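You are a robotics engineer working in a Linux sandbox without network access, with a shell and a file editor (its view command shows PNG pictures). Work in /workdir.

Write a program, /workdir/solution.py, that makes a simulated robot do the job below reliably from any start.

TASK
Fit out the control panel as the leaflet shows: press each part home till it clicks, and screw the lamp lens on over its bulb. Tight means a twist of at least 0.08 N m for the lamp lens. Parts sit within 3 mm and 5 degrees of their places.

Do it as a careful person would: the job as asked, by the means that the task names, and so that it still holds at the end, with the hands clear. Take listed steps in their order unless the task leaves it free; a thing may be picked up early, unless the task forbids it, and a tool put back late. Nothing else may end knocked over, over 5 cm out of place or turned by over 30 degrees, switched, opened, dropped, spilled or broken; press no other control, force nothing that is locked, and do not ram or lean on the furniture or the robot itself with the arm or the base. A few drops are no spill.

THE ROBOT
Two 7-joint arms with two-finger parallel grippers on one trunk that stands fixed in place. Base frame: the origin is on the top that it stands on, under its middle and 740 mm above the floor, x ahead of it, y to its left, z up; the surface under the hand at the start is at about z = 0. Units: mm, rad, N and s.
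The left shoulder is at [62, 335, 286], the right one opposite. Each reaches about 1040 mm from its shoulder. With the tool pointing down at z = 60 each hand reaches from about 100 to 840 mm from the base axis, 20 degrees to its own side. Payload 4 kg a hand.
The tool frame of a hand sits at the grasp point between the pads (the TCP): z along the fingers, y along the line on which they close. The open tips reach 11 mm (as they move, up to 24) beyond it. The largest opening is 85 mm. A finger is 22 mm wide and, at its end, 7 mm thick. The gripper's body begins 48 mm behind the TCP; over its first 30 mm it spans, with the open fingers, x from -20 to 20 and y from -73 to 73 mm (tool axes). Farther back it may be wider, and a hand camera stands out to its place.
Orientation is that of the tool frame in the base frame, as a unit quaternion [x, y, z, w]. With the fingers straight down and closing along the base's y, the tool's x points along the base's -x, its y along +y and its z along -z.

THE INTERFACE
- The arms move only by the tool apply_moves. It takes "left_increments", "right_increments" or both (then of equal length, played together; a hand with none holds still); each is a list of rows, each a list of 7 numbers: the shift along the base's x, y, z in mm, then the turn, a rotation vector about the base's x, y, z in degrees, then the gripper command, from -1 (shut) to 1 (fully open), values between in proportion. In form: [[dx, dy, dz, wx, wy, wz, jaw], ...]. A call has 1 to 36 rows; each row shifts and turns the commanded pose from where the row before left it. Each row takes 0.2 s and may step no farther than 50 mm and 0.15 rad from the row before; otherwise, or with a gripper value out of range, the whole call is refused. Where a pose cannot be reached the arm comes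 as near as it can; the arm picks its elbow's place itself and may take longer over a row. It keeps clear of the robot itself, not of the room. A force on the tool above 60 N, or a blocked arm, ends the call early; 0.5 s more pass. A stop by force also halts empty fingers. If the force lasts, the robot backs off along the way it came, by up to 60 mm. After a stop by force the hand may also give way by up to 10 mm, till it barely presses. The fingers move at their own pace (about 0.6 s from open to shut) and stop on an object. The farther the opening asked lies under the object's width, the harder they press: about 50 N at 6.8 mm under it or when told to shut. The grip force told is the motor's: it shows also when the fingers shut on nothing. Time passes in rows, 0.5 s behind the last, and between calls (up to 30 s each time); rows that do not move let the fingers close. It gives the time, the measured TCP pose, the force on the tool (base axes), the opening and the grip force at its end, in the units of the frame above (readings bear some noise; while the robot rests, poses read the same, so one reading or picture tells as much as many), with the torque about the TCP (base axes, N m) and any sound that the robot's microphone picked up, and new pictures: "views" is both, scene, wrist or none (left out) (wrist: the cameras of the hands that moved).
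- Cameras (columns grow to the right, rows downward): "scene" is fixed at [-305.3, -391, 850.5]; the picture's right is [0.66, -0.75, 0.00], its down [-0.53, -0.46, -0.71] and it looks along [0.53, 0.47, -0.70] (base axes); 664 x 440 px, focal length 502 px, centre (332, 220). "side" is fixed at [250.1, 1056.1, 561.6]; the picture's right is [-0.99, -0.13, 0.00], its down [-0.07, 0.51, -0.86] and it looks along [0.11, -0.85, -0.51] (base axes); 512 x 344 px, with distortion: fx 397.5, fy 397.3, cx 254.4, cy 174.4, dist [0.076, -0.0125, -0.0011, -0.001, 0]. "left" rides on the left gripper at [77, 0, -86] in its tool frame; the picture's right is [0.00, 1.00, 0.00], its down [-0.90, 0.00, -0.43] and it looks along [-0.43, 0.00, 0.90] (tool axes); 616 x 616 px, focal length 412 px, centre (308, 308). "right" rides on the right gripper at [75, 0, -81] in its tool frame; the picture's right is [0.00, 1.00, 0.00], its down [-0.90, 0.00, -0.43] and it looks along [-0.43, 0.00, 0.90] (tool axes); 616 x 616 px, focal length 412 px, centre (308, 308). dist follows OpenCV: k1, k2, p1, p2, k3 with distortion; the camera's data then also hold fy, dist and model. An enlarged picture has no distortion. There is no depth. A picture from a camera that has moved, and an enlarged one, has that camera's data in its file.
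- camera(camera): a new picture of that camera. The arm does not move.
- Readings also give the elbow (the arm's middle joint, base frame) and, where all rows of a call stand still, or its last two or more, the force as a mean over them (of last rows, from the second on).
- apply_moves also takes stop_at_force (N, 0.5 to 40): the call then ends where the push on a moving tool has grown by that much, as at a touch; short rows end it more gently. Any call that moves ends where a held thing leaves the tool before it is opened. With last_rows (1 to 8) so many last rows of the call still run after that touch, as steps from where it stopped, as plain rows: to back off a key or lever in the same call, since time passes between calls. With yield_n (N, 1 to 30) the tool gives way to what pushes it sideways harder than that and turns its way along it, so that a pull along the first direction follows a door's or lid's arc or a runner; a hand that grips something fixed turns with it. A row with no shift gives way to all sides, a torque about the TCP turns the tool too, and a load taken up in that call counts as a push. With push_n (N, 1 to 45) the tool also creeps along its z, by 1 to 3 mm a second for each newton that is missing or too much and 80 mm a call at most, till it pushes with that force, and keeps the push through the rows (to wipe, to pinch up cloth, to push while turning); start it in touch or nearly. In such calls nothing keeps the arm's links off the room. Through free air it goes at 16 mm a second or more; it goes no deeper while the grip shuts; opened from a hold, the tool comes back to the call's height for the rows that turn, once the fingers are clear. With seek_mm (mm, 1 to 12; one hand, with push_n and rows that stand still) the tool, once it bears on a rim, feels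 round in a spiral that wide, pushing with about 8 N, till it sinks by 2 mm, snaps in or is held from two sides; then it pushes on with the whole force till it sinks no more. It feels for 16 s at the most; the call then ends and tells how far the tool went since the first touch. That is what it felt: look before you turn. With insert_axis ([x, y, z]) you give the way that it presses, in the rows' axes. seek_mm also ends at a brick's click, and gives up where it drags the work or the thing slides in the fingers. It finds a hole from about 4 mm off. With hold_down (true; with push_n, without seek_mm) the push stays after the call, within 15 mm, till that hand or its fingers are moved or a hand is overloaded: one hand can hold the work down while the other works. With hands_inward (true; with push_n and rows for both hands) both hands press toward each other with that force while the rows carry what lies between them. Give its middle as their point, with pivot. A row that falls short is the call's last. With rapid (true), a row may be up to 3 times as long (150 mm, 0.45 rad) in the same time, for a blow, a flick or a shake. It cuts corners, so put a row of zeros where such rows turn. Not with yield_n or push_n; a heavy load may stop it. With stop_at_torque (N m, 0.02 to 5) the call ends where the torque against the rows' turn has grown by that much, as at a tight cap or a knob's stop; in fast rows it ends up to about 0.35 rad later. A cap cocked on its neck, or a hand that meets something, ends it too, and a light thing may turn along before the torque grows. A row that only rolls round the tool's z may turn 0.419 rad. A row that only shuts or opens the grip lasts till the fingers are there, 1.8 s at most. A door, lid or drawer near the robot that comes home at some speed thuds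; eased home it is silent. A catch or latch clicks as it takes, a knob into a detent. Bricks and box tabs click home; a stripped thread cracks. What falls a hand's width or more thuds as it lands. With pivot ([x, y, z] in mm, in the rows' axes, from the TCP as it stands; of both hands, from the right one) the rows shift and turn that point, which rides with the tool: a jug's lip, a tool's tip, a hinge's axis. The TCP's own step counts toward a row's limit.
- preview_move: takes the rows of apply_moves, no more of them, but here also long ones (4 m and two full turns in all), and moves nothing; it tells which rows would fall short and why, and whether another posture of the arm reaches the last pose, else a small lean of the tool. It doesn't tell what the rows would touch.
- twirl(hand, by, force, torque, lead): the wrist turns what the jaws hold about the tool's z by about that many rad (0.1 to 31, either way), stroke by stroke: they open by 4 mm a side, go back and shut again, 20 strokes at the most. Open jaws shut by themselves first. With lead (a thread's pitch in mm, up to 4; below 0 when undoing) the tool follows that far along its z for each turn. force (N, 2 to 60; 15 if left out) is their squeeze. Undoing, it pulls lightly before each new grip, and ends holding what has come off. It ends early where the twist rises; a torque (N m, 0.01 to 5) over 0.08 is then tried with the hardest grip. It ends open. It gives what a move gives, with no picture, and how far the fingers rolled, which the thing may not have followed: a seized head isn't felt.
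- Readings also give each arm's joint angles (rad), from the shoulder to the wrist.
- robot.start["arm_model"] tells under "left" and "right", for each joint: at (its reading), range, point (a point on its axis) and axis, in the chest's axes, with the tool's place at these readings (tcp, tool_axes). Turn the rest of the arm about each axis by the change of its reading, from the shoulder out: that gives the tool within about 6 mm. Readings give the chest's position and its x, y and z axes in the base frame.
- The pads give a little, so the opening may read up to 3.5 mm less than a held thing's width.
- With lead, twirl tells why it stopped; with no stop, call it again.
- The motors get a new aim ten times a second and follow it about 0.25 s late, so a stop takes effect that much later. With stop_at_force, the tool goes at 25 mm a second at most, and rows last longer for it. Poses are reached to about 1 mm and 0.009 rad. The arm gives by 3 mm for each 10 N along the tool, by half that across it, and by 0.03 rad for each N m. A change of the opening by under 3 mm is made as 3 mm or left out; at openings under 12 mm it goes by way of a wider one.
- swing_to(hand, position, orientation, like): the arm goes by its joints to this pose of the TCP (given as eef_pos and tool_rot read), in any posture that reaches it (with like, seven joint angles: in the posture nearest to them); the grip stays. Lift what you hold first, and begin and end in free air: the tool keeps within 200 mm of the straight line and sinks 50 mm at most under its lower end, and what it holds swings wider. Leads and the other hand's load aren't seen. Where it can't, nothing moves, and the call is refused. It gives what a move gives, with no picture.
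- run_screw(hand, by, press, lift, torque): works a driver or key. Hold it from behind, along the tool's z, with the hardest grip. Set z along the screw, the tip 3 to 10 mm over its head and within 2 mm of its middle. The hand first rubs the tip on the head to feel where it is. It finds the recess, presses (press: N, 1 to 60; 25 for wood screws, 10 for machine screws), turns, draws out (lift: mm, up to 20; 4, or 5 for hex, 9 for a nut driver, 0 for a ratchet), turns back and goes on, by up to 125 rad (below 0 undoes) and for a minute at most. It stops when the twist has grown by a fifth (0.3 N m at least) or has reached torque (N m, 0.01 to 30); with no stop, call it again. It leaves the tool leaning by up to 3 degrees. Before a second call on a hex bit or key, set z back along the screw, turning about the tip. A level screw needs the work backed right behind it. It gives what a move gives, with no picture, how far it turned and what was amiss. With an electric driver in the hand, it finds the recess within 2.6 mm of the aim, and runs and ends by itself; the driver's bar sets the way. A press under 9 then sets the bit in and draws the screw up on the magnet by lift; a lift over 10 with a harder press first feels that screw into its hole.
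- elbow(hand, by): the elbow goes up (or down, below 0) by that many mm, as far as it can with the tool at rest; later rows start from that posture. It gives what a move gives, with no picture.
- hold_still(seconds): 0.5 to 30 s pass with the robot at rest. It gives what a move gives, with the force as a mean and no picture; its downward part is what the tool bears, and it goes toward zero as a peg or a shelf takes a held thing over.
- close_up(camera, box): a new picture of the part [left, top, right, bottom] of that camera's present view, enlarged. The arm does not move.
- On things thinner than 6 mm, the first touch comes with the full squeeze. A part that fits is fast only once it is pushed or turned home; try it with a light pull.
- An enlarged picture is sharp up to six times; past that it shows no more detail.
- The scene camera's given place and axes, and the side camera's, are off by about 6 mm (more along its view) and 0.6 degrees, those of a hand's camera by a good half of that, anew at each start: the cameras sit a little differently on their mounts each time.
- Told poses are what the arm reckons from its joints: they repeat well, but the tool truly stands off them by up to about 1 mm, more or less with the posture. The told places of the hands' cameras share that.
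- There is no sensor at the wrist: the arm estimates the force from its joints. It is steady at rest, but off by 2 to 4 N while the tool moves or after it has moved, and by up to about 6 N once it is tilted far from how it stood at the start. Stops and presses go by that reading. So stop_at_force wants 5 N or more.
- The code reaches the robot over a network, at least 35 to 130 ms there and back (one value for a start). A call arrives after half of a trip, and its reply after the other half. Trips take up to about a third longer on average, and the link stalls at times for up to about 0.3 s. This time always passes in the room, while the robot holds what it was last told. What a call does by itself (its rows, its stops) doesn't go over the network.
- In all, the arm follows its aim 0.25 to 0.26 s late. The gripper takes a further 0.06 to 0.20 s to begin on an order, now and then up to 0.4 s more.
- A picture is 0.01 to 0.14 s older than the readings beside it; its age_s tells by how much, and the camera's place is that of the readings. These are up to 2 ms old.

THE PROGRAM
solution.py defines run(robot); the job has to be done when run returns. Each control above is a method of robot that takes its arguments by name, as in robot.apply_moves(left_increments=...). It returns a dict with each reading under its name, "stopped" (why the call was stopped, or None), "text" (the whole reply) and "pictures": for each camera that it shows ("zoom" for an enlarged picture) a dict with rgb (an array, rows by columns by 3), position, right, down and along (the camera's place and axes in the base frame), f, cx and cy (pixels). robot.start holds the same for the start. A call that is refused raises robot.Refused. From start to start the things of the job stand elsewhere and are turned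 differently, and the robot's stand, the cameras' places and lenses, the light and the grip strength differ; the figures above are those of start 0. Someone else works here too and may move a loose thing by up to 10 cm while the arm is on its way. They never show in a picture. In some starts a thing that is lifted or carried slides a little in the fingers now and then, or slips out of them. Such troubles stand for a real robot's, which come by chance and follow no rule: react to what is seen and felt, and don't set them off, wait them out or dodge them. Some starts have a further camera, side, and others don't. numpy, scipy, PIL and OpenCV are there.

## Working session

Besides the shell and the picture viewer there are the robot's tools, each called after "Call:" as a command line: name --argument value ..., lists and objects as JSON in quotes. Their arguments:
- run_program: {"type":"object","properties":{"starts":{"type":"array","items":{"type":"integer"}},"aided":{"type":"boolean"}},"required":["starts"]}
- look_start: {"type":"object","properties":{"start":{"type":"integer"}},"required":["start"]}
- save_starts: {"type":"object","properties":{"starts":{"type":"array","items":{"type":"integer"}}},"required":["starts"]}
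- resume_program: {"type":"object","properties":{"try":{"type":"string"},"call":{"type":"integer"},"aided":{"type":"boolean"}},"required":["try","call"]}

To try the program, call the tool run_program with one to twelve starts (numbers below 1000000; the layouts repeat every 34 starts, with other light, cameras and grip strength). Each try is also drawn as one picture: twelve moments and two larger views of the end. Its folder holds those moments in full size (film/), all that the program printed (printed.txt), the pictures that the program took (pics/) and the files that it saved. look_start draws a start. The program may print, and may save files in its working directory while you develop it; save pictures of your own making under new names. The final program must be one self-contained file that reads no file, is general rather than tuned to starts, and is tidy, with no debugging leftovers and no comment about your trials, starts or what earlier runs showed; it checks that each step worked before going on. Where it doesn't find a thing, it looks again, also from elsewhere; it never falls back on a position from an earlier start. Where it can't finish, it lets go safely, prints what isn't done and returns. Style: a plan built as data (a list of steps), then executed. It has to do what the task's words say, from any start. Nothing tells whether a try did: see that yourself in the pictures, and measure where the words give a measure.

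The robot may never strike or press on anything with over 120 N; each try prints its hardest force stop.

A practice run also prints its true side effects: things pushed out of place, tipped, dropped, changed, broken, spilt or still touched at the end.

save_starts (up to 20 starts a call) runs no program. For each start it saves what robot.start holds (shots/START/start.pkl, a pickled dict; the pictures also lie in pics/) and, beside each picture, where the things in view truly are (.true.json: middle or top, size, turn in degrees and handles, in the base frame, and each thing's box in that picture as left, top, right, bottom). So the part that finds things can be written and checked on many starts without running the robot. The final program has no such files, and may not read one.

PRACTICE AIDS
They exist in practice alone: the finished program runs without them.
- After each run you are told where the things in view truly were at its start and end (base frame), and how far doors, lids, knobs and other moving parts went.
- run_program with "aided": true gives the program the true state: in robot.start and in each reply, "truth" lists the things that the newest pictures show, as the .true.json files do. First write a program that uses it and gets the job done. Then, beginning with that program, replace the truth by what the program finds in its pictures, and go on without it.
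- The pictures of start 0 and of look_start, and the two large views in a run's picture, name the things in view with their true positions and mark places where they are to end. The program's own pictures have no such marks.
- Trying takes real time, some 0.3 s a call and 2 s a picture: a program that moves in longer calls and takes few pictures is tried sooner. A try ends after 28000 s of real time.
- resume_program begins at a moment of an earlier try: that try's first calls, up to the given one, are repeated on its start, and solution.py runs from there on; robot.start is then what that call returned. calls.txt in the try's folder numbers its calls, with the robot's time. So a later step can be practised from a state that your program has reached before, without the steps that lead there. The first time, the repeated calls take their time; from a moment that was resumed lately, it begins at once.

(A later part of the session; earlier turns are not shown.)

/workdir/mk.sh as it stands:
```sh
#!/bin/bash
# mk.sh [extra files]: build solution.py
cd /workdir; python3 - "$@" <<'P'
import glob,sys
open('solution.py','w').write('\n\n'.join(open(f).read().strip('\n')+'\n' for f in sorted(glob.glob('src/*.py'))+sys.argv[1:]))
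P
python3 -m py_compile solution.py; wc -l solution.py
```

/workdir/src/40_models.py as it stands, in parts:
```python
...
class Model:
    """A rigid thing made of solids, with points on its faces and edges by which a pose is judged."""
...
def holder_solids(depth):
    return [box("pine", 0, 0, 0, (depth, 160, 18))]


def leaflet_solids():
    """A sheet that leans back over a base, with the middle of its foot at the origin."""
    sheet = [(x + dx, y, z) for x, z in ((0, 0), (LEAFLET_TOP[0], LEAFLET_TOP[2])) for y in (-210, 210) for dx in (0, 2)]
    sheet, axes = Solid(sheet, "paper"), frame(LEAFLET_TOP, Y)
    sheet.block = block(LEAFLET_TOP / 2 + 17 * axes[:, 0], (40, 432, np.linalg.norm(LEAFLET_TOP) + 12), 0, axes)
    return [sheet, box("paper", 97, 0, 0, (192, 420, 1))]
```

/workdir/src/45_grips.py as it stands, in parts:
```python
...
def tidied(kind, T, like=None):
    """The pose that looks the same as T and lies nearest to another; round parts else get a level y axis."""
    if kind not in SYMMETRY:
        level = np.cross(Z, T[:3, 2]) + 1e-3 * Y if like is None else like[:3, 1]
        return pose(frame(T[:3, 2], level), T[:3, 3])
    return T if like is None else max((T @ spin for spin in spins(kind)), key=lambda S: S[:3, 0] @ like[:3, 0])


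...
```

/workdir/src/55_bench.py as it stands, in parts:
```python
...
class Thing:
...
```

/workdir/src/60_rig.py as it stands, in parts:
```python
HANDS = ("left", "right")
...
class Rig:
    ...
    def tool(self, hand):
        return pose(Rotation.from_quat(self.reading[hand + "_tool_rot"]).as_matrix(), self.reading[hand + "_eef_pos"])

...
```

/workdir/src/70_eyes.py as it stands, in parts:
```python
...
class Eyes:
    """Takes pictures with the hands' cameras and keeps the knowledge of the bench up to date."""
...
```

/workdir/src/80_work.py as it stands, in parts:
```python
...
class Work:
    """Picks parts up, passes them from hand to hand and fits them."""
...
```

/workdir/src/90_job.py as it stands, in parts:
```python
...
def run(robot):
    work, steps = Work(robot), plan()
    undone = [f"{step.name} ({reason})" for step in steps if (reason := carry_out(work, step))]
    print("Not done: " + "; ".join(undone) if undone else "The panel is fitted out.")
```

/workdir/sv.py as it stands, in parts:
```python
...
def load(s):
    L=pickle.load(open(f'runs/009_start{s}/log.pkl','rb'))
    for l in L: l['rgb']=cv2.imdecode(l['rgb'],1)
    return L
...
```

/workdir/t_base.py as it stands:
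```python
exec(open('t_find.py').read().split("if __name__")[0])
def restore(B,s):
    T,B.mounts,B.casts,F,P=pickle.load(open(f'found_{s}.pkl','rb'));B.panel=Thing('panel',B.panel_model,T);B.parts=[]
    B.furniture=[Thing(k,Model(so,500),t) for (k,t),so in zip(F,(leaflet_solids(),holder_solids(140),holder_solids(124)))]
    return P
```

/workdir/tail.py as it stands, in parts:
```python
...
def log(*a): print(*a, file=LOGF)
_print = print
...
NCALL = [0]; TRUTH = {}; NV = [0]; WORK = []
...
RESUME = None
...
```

Call:
run_program --starts '[0,22]' --aided true

```text
start 0: the program crashed; ended at 0 s after 0 calls; force stops 0; side effects: none; picture: runs/015_start0/film.png
truly, at the start (base frame, mm): porcelain fuse middle [413.0, 554.0, 12.0], turned 123.0 degrees; porcelain fuse middle [343.0, 365.0, 12.0], turned -103.0 degrees; porcelain fuse middle [103.0, 153.0, 12.0], turned -21.0 degrees; link plug middle [453.0, 594.0, 7.0], turned 174.0 degrees; link plug middle [216.0, 383.0, 7.0], turned -153.0 degrees; blue relay middle [169.0, 120.0, 11.0], turned -109.0 degrees; blue relay middle [163.0, -100.0, 11.0], turned 33.0 degrees; blue relay middle [140.0, 7.0, 11.0], turned -145.0 degrees; brake timer middle [461.0, 53.0, 29.0], turned -4.0 degrees; pilot bulb middle [317.0, -9.0, 7.0], turned -18.0 degrees; lamp lens middle [494.0, 404.0, 15.0], turned -157.0 degrees; green button head middle [209.0, -39.0, 8.0], turned 46.0 degrees; black button head middle [111.0, -223.0, 8.0], turned -9.0 degrees; red button head middle [301.0, -313.0, 12.0], turned -109.0 degrees; fuse holder middle [285.0, 490.0, 9.0], turned -90.0 degrees; leaflet middle [581.0, 143.0, 133.0], turned -90.0 degrees
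truly, at the end (base frame, mm): porcelain fuse middle [413.0, 554.0, 12.0], turned 123.0 degrees; porcelain fuse middle [343.0, 365.0, 12.0], turned -103.0 degrees; porcelain fuse middle [103.0, 153.0, 12.0], turned -21.0 degrees; link plug middle [453.0, 594.0, 7.0], turned 174.0 degrees; link plug middle [216.0, 383.0, 7.0], turned -153.0 degrees; blue relay middle [169.0, 120.0, 11.0], turned -109.0 degrees; blue relay middle [163.0, -100.0, 11.0], turned 33.0 degrees; blue relay middle [140.0, 7.0, 11.0], turned -145.0 degrees; brake timer middle [461.0, 53.0, 29.0], turned -4.0 degrees; pilot bulb middle [317.0, -9.0, 7.0], turned -18.0 degrees; lamp lens middle [494.0, 404.0, 15.0], turned -157.0 degrees; green button head middle [209.0, -39.0, 8.0], turned 46.0 degrees; black button head middle [111.0, -223.0, 8.0], turned -9.0 degrees; red button head middle [301.0, -313.0, 12.0], turned -109.0 degrees; fuse holder middle [285.0, 490.0, 9.0], turned -90.0 degrees; leaflet middle [581.0, 143.0, 133.0], turned -90.0 degrees
Traceback (most recent call last):
  File "solution.py", line 2221, in run
    undone = [f"{step.name} ({reason})" for step in steps if (reason := carry_out(work, step))]
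                                                                        ~~~~~~~~~^^^^^^^^^^^^
  File "solution.py", line 2313, in carry_out
    log(f'===== {step.name} cpu {time.process_time():.0f} call {NCALL[0]}')
    ~~~^^^^^^^^^^^^^^^^^^^^^^^^^^^^^^^^^^^^^^^^^^^^^^^^^^^^^^^^^^^^^^^^^^^^
  File "solution.py", line 2229, in log
    def log(*a): print(*a, file=LOGF)
                 ~~~~~^^^^^^^^^^^^^^^
TypeError: print() got an unexpected keyword argument 'file'

start 22: the program crashed; ended at 0 s after 0 calls; force stops 0; side effects: none; picture: runs/015_start22/film.png
truly, at the start (base frame, mm): porcelain fuse middle [372.0, 400.0, 15.0], turned 7.0 degrees; porcelain fuse middle [307.0, 274.0, 12.0], turned 96.0 degrees; porcelain fuse middle [344.0, 548.0, 12.0], turned 21.0 degrees; link plug middle [167.0, 261.0, 7.0], turned 97.0 degrees; link plug middle [157.0, 431.0, 7.0], turned 1.0 degrees; blue relay middle [446.0, -182.0, 11.0], turned 11.0 degrees; blue relay middle [144.0, -37.0, 11.0], turned -170.0 degrees; blue relay middle [413.0, -279.0, 11.0], turned -112.0 degrees; brake timer middle [346.0, -115.0, 22.0], turned -35.0 degrees; pilot bulb middle [142.0, -249.0, 7.0], turned -169.0 degrees; lamp lens middle [455.0, 475.0, 15.0], turned 72.0 degrees; green button head middle [246.0, -391.0, 8.0], turned -147.0 degrees; black button head middle [145.0, 26.0, 8.0], turned 11.0 degrees; red button head middle [527.0, -305.0, 12.0], turned -57.0 degrees; leaflet middle [612.0, 139.0, 133.0], turned -91.0 degrees; relay holder middle [330.0, -230.0, 9.0], turned -90.0 degrees
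truly, at the end (base frame, mm): porcelain fuse middle [372.0, 400.0, 15.0], turned 7.0 degrees; porcelain fuse middle [307.0, 274.0, 12.0], turned 96.0 degrees; porcelain fuse middle [344.0, 548.0, 12.0], turned 21.0 degrees; link plug middle [167.0, 261.0, 7.0], turned 97.0 degrees; link plug middle [157.0, 431.0, 7.0], turned 1.0 degrees; blue relay middle [446.0, -182.0, 11.0], turned 11.0 degrees; blue relay middle [144.0, -37.0, 11.0], turned -170.0 degrees; blue relay middle [413.0, -279.0, 11.0], turned -112.0 degrees; brake timer middle [346.0, -115.0, 22.0], turned -35.0 degrees; pilot bulb middle [142.0, -249.0, 7.0], turned -169.0 degrees; lamp lens middle [455.0, 475.0, 15.0], turned 72.0 degrees; green button head middle [246.0, -391.0, 8.0], turned -147.0 degrees; black button head middle [145.0, 26.0, 8.0], turned 11.0 degrees; red button head middle [527.0, -305.0, 12.0], turned -57.0 degrees; leaflet middle [612.0, 139.0, 133.0], turned -91.0 degrees; relay holder middle [330.0, -230.0, 9.0], turned -90.0 degrees
Traceback (most recent call last):
  File "solution.py", line 2221, in run
    undone = [f"{step.name} ({reason})" for step in steps if (reason := carry_out(work, step))]
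                                                                        ~~~~~~~~~^^^^^^^^^^^^
  File "solution.py", line 2313, in carry_out
    log(f'===== {step.name} cpu {time.process_time():.0f} call {NCALL[0]}')
    ~~~^^^^^^^^^^^^^^^^^^^^^^^^^^^^^^^^^^^^^^^^^^^^^^^^^^^^^^^^^^^^^^^^^^^^
  File "solution.py", line 2229, in log
    def log(*a): print(*a, file=LOGF)
                 ~~~~~^^^^^^^^^^^^^^^
TypeError: print() got an unexpected keyword argument 'file'
```

```bash
cd /workdir && sed -i 's/^def log(\*a): print(\*a, file=LOGF)/_print = print\ndef log(*a): _print(*a, file=LOGF)/; /^_print = print$/{x;s/^/x/;/xx/{x;d};x}' tail.py && sed -n 1,12p tail.py && cat fake.py t_plan.py
```

```text
# ---- dev tail ----
import pickle, time, traceback, os, functools
np.set_printoptions(legacy="1.25", precision=2, suppress=True, linewidth=220)
LOGF = open('log.txt', 'w', buffering=1)
_print = print
def log(*a): _print(*a, file=LOGF)
_print = print
def print(*a): _print(*a); log('!!!', *a)
_call = Rig.call
NCALL = [0]; TRUTH = {}; NV = [0]; WORK = []
"""Kinematic stand-in for the robot, for planner tests only."""
import pickle
class Fake:
    class Refused(Exception): pass
    def __init__(s,n):
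        s.start=pickle.load(open(f'/workdir/shots/{n}/start.pkl','rb'));s.r=dict(s.start);s.calls=[]
        s.arms={h:Arm(s.start['arm_model'][h],shift(*s.start['chest position'])) for h in HANDS}
    def put(s,h,q,dt):
        T=s.arms[h].forward(q)[2][0];s.r=dict(s.r);s.r['clock']+=dt
        s.r[h+'_joint angles']=list(q);s.r[h+'_eef_pos']=list(T[:3,3]);s.r[h+'_tool_rot']=list(Rotation.from_matrix(T[:3,:3]).as_quat());return s.r
    def swing_to(s,hand,position,orientation,like):
        s.calls.append('swing');return s.put(hand,np.array(like),.7+3.1*np.abs(np.array(like)-s.r[hand+'_joint angles']).max())
    def hold_still(s,seconds): return s.r
    def close_up(s,**k): return {'pictures':{'zoom':{}}}
    def apply_moves(s,**k):
        s.calls.append('move')
        for h in HANDS:
            if h+'_increments' in k:
                q=np.array(s.r[h+'_joint angles']);T=s.arms[h].forward(q)[2][0]
                for row in k[h+'_increments']:
                    T=pose(Rotation.from_rotvec(row[3:6],degrees=True).as_matrix()@T[:3,:3],T[:3,3]+row[:3]);q=s.arms[h].settle(q,T)[0][0]
                s.put(h,q,.6+.2*len(k[h+'_increments']));s.r[h+'_grip_width']=(row[6]+1)*42.6
        return s.r
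exec(open('t_base.py').read())
exec(open('fake.py').read())
B=Bench()
for s in map(int,sys.argv[1:]):
    P=restore(B,s);B.parts=[Thing(k,B.models[k],tidied(k,T)) for k,T in P]
    F=Fake(s);rig=Rig(F,B.room);n={}
    for kind in SEATS:
      for p in [p for p in B.parts if p.kind==kind]:
        i=n[kind]=n.get(kind,-1)+1
        t=time.time();C=Choices(rig,B,p,B.seat(kind,i));r=C.pick();t1=time.time()
        if not r: print(s,kind,p.middle.round(),'NONE');continue
        h,g,way=r;T=p.pose@g['pose'];txt=''
        if way=='pass':
            p.hand,p.grip=h,g;sc,g2=C.takeover(OTHER[h],g);M=C.meeting(h,g2)
            txt=f"take w{g2['width']:.0f} m{g2['merit']:.2f} sc{sc:.2f} sl{slant_of(g2['pose']):.0f} meet {M[:3,3] if M is not None else None}"
        if way=='shift':
            p.hand,p.grip=h,g;M=C.resting();txt=f"rest {M[:3,3].round() if M is not None else None}"
        print(s,kind,p.middle.round(),h,way,f"w{g['width']:.0f} m{g['merit']:.2f} bare{g['bare']:.0f} slant{slant_of(T):.0f} room{grip_room(g[None],p.pose,C.obstacles)[0]:.1f}",txt,f'{t1-t:.1f} {time.time()-t1:.1f}',flush=True)
        p.hand=None;p.pose=B.seat(kind,i)
```

```bash
cd /workdir && python3 - <<'P'
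s=open('tail.py').read().replace("_print = print\ndef print","def print");open('tail.py','w').write(s)
P
cat > dry.py <<'P'
"""dry.py S [run/call]: whole job on a kinematic stand-in with vision stubbed out; logs to dry/S/log.txt"""
import sys,os,pickle,glob
S=int(sys.argv[1]);os.makedirs(f'/workdir/dry/{S}',exist_ok=True);os.chdir(f'/workdir/dry/{S}')
for _f in sorted(glob.glob('/workdir/src/*.py'))+['/workdir/tail.py','/workdir/fake.py']: exec(compile(open(_f).read(),_f,'exec'))
checkpoint=lambda rig:None
class Dry(Fake):
    held={}
    def apply_moves(s,**k):
        s.r=dict(s.r,heard=None,stopped=None);super().apply_moves(**k);w=WORK[0]
        for h in HANDS:
            if h+'_increments' not in k: continue
            if k[h+'_increments'][-1][6]>-1: s.held.pop(h,None)
            elif h not in s.held and GRASP: s.held[h]=GRASP.pop()
            if h in s.held: s.r[h+'_grip_width']=s.held[h]
        if 'push_n' in k: s.r['heard']='snap'
        return s.r
    def twirl(s,hand,**k):
        s.held.pop(hand,None);s.r=dict(s.r,stopped='twist',**{'fingers rolled':18,hand+'_grip_width':43});return s.r
    def swing_to(s,*a,**k): s.r=dict(s.r,heard=None,stopped=None);return super().swing_to(*a,**k)
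    def hold_still(s,seconds): s.r=dict(s.r,heard=None,stopped=None);return s.r
GRASP=[];_g=Work.grasp
def grasp(self,part,hand,grip,outer): GRASP[:]=[float(grip['width'])];return _g(self,part,hand,grip,outer)
Work.grasp=grasp
class V:
    number=0
    def __init__(s,T): s.eye=T[:3,3]
Eyes.look=lambda self,hand,*a:V(self.rig.tool(hand))
Work.inspect=lambda self,part,views:None
Work.inspect_held=lambda self,part,views:None
Work.aim=lambda self,part,home:home
Work.sits=lambda self,part,hand:0
Eyes.search=lambda self,kinds:None
def survey(w):
    B=w.bench
    if len(sys.argv)>2: st=pickle.load(open('/workdir/'+sys.argv[2],'rb'));st=st[0] if isinstance(st,tuple) else st;P,F,parts=st['panel'],st['furniture'],[p[:2] for p in st['parts']]
    else: P,_,_,F,parts=pickle.load(open(f'/workdir/found_{S}.pkl','rb'))
    B.panel=Thing('panel',B.panel_model,P)
    B.furniture=[Thing(k,Model(so),t) for (k,t),so in zip(F,(leaflet_solids(),holder_solids(140),holder_solids(124)))]
    B.parts=[Thing(k,B.models[k],tidied(k,T)) for k,T in parts]
    if 'HOOK' in os.environ: exec(open('/workdir/'+os.environ['HOOK']).read(),globals(),dict(B=B,w=w))
Work.survey=survey
r=Dry(S);run(r);_print(S,'sim',round(r.r['clock']),'calls',NCALL[0],'cpu',round(time.process_time()))
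P
(python3 dry.py 0 & python3 dry.py 5; wait) 2>&1 | cut -c1-250 | tail -30
```

```text
The panel is fitted out.
5 sim 682 calls 356 cpu 34
press in relay 3 of 3: the right hand finds no way to [141.   5.  97.]
The panel is fitted out.
0 sim 626 calls 340 cpu 37
```

```bash
cd /workdir
./mk.sh tail.py
```

```text
2340 solution.py
```

Call:
run_program --starts '[0,22]' --aided true

```text
start 0: the program ran to its end; ended at 7631 s after 4287 calls; force stops 0; side effects: none; picture: runs/016_start0/film.png
truly, at the start (base frame, mm): porcelain fuse middle [413.0, 554.0, 12.0], turned 123.0 degrees; porcelain fuse middle [343.0, 365.0, 12.0], turned -103.0 degrees; porcelain fuse middle [103.0, 153.0, 12.0], turned -21.0 degrees; link plug middle [453.0, 594.0, 7.0], turned 174.0 degrees; link plug middle [216.0, 383.0, 7.0], turned -153.0 degrees; blue relay middle [169.0, 120.0, 11.0], turned -109.0 degrees; blue relay middle [163.0, -100.0, 11.0], turned 33.0 degrees; blue relay middle [140.0, 7.0, 11.0], turned -145.0 degrees; brake timer middle [461.0, 53.0, 29.0], turned -4.0 degrees; pilot bulb middle [317.0, -9.0, 7.0], turned -18.0 degrees; lamp lens middle [494.0, 404.0, 15.0], turned -157.0 degrees; green button head middle [209.0, -39.0, 8.0], turned 46.0 degrees; black button head middle [111.0, -223.0, 8.0], turned -9.0 degrees; red button head middle [301.0, -313.0, 12.0], turned -109.0 degrees; fuse holder middle [285.0, 490.0, 9.0], turned -90.0 degrees; leaflet middle [581.0, 143.0, 133.0], turned -90.0 degrees
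truly, at the end (base frame, mm): porcelain fuse middle [441.0, 476.0, 27.0], turned -180.0 degrees; porcelain fuse middle [388.0, 305.0, 35.0], turned -90.0 degrees; porcelain fuse middle [477.0, -161.0, 27.0], turned 90.0 degrees; link plug middle [388.0, 132.0, 30.0], turned -90.0 degrees; link plug middle [388.0, 62.0, 30.0], turned -90.0 degrees; blue relay middle [121.0, -40.0, 22.0], turned 45.0 degrees; blue relay middle [163.0, -100.0, 11.0], turned 33.0 degrees; blue relay middle [141.0, 40.0, 22.0], turned 45.0 degrees; brake timer middle [310.0, 96.0, 47.0], turned -90.0 degrees; pilot bulb middle [244.0, 302.0, 42.0], turned -105.0 degrees; lamp lens middle [244.0, 302.0, 46.0], turned -176.0 degrees; green button head middle [244.0, 222.0, 38.0], turned 51.0 degrees; black button head middle [244.0, 142.0, 38.0], turned -8.0 degrees; red button head middle [244.0, 62.0, 42.0], turned -140.0 degrees; fuse holder middle [285.0, 490.0, 9.0], turned -90.0 degrees; leaflet middle [569.0, -750.0, 133.0], turned -90.0 degrees
ress in green button 1 of 1: the right hand didn't get to [244. 222. 124.]: out of reach
press in green button 1 of 1: the right hand didn't get to [244. 222. 125.]: out of reach
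press in green button 1 of 1: the right hand didn't get to [244. 222. 126.]: out of reach
press in black button 1 of 1: the left hand didn't get to [250. 145. 127.]: out of reach
press in black button 1 of 1: the black button isn't where it was
press in black button 1 of 1: no black button is to be seen
press in black button 1 of 1: the black button isn't where it was
press in black button 1 of 1: the fingers find no room at the black button
press in black button 1 of 1: the fingers find no room at the black button
press in black button 1 of 1: the fingers find no room at the black button
press in black button 1 of 1: the fingers find no room at the black button
press in red button 1 of 1: the right hand didn't get to [247.  62. 127.]: out of reach
press in red button 1 of 1: the right hand didn't get to [248.  62. 128.]: out of reach
press in red button 1 of 1: the right hand didn't get to [248.  62. 127.]: out of reach
press in red button 1 of 1: the right hand didn't get to [243.  62. 128.]: out of reach
press in red button 1 of 1: the right hand didn't get to [244.  62. 123.]: out of reach
press in red button 1 of 1: the right hand didn't get to [245.  62. 123.]: out of reach
press in red button 1 of 1: the right hand didn't get to [244.  62. 124.]: out of reach
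press in red button 1 of 1: the right hand didn't get to [243.  62. 123.]: out of reach
Not done: press in link plug 2 of 2 (the right hand didn't get to [388.  62. 123.]: out of reach); press in fuse 2 of 3 (the right hand didn't get to [388. 253. 135.]: out of reach); press in fuse 3 of 3 (the right hand didn't get to [388. 201. 135.]: out of reach); press in timer 1 of 1 (the right hand didn't get to [310.  96. 134.]: out of reach); press in relay 1 of 3 (the left hand didn't get to [310. 306. 124.]: out of reach); press in relay 2 of 3 (the left hand didn't get to [310. 249. 121.]: out of reach); press in relay 3 of 3 (the left hand didn't get to [310. 192. 123.]: out of reach); press in bulb 1 of 1 (the right hand didn't get to [244. 302. 134.]: out of reach); press in green button 1 of 1 (the right hand didn't get to [244. 222. 126.]: out of reach); press in black button 1 of 1 (the fingers find no room at the black button); press in red button 1 of 1 (the right hand didn't get to [243.  62. 123.]: out of reach)

start 22: the program ran to its end; ended at 906 s after 445 calls; force stops 1, the hardest at 128 N; side effects: cp link2 is still touched; picture: runs/016_start22/film.png
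truly, at the start (base frame, mm): porcelain fuse middle [372.0, 400.0, 15.0], turned 7.0 degrees; porcelain fuse middle [307.0, 274.0, 12.0], turned 96.0 degrees; porcelain fuse middle [344.0, 548.0, 12.0], turned 21.0 degrees; link plug middle [167.0, 261.0, 7.0], turned 97.0 degrees; link plug middle [157.0, 431.0, 7.0], turned 1.0 degrees; blue relay middle [446.0, -182.0, 11.0], turned 11.0 degrees; blue relay middle [144.0, -37.0, 11.0], turned -170.0 degrees; blue relay middle [413.0, -279.0, 11.0], turned -112.0 degrees; brake timer middle [346.0, -115.0, 22.0], turned -35.0 degrees; pilot bulb middle [142.0, -249.0, 7.0], turned -169.0 degrees; lamp lens middle [455.0, 475.0, 15.0], turned 72.0 degrees; green button head middle [246.0, -391.0, 8.0], turned -147.0 degrees; black button head middle [145.0, 26.0, 8.0], turned 11.0 degrees; red button head middle [527.0, -305.0, 12.0], turned -57.0 degrees; leaflet middle [612.0, 139.0, 133.0], turned -91.0 degrees; relay holder middle [330.0, -230.0, 9.0], turned -90.0 degrees
truly, at the end (base frame, mm): porcelain fuse middle [372.0, 400.0, 15.0], turned 7.0 degrees; porcelain fuse middle [307.0, 274.0, 12.0], turned 96.0 degrees; porcelain fuse middle [344.0, 548.0, 12.0], turned 21.0 degrees; link plug middle [116.0, 197.0, 7.0], turned 135.0 degrees; link plug middle [389.0, 34.0, 108.0], turned -90.0 degrees; blue relay middle [446.0, -182.0, 11.0], turned 11.0 degrees; blue relay middle [144.0, -37.0, 11.0], turned -170.0 degrees; blue relay middle [413.0, -279.0, 11.0], turned -112.0 degrees; brake timer middle [346.0, -115.0, 22.0], turned -35.0 degrees; pilot bulb middle [142.0, -249.0, 7.0], turned -169.0 degrees; lamp lens middle [455.0, 475.0, 15.0], turned 72.0 degrees; green button head middle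 [246.0, -391.0, 8.0], turned -147.0 degrees; black button head middle [145.0, 26.0, 8.0], turned 11.0 degrees; red button head middle [527.0, -305.0, 12.0], turned -57.0 degrees; leaflet middle [612.0, 139.0, 133.0], turned -91.0 degrees; relay holder middle [330.0, -230.0, 9.0], turned -90.0 degrees
ss in black button 1 of 1: there is no room to lay the link plug down
press in black button 1 of 1: there is no room to lay the link plug down
press in black button 1 of 1: there is no room to lay the link plug down
press in black button 1 of 1: there is no room to lay the link plug down
press in black button 1 of 1: there is no room to lay the link plug down
press in red button 1 of 1: there is no room to lay the link plug down
press in red button 1 of 1: there is no room to lay the link plug down
press in red button 1 of 1: there is no room to lay the link plug down
press in red button 1 of 1: there is no room to lay the link plug down
press in red button 1 of 1: there is no room to lay the link plug down
press in red button 1 of 1: there is no room to lay the link plug down
press in red button 1 of 1: there is no room to lay the link plug down
press in red button 1 of 1: there is no room to lay the link plug down
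take the hands clear: there is no room to lay the link plug down
take the hands clear: there is no room to lay the link plug down
take the hands clear: there is no room to lay the link plug down
take the hands clear: there is no room to lay the link plug down
take the hands clear: there is no room to lay the link plug down
take the hands clear: there is no room to lay the link plug down
take the hands clear: there is no room to lay the link plug down
take the hands clear: there is no room to lay the link plug down
Not done: press in link plug 1 of 2 (there is no room to lay the link plug down); press in link plug 2 of 2 (there is no room to lay the link plug down); press in fuse 1 of 3 (there is no room to lay the link plug down); press in fuse 2 of 3 (there is no room to lay the link plug down); press in fuse 3 of 3 (there is no room to lay the link plug down); press in timer 1 of 1 (there is no room to lay the link plug down); press in relay 1 of 3 (there is no room to lay the link plug down); press in relay 2 of 3 (there is no room to lay the link plug down); press in relay 3 of 3 (there is no room to lay the link plug down); press in bulb 1 of 1 (there is no room to lay the link plug down); screw on lens 1 of 1 (there is no room to lay the link plug down); press in green button 1 of 1 (there is no room to lay the link plug down); press in black button 1 of 1 (there is no room to lay the link plug down); press in red button 1 of 1 (there is no room to lay the link plug down); take the hands clear (there is no room to lay the link plug down)
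```

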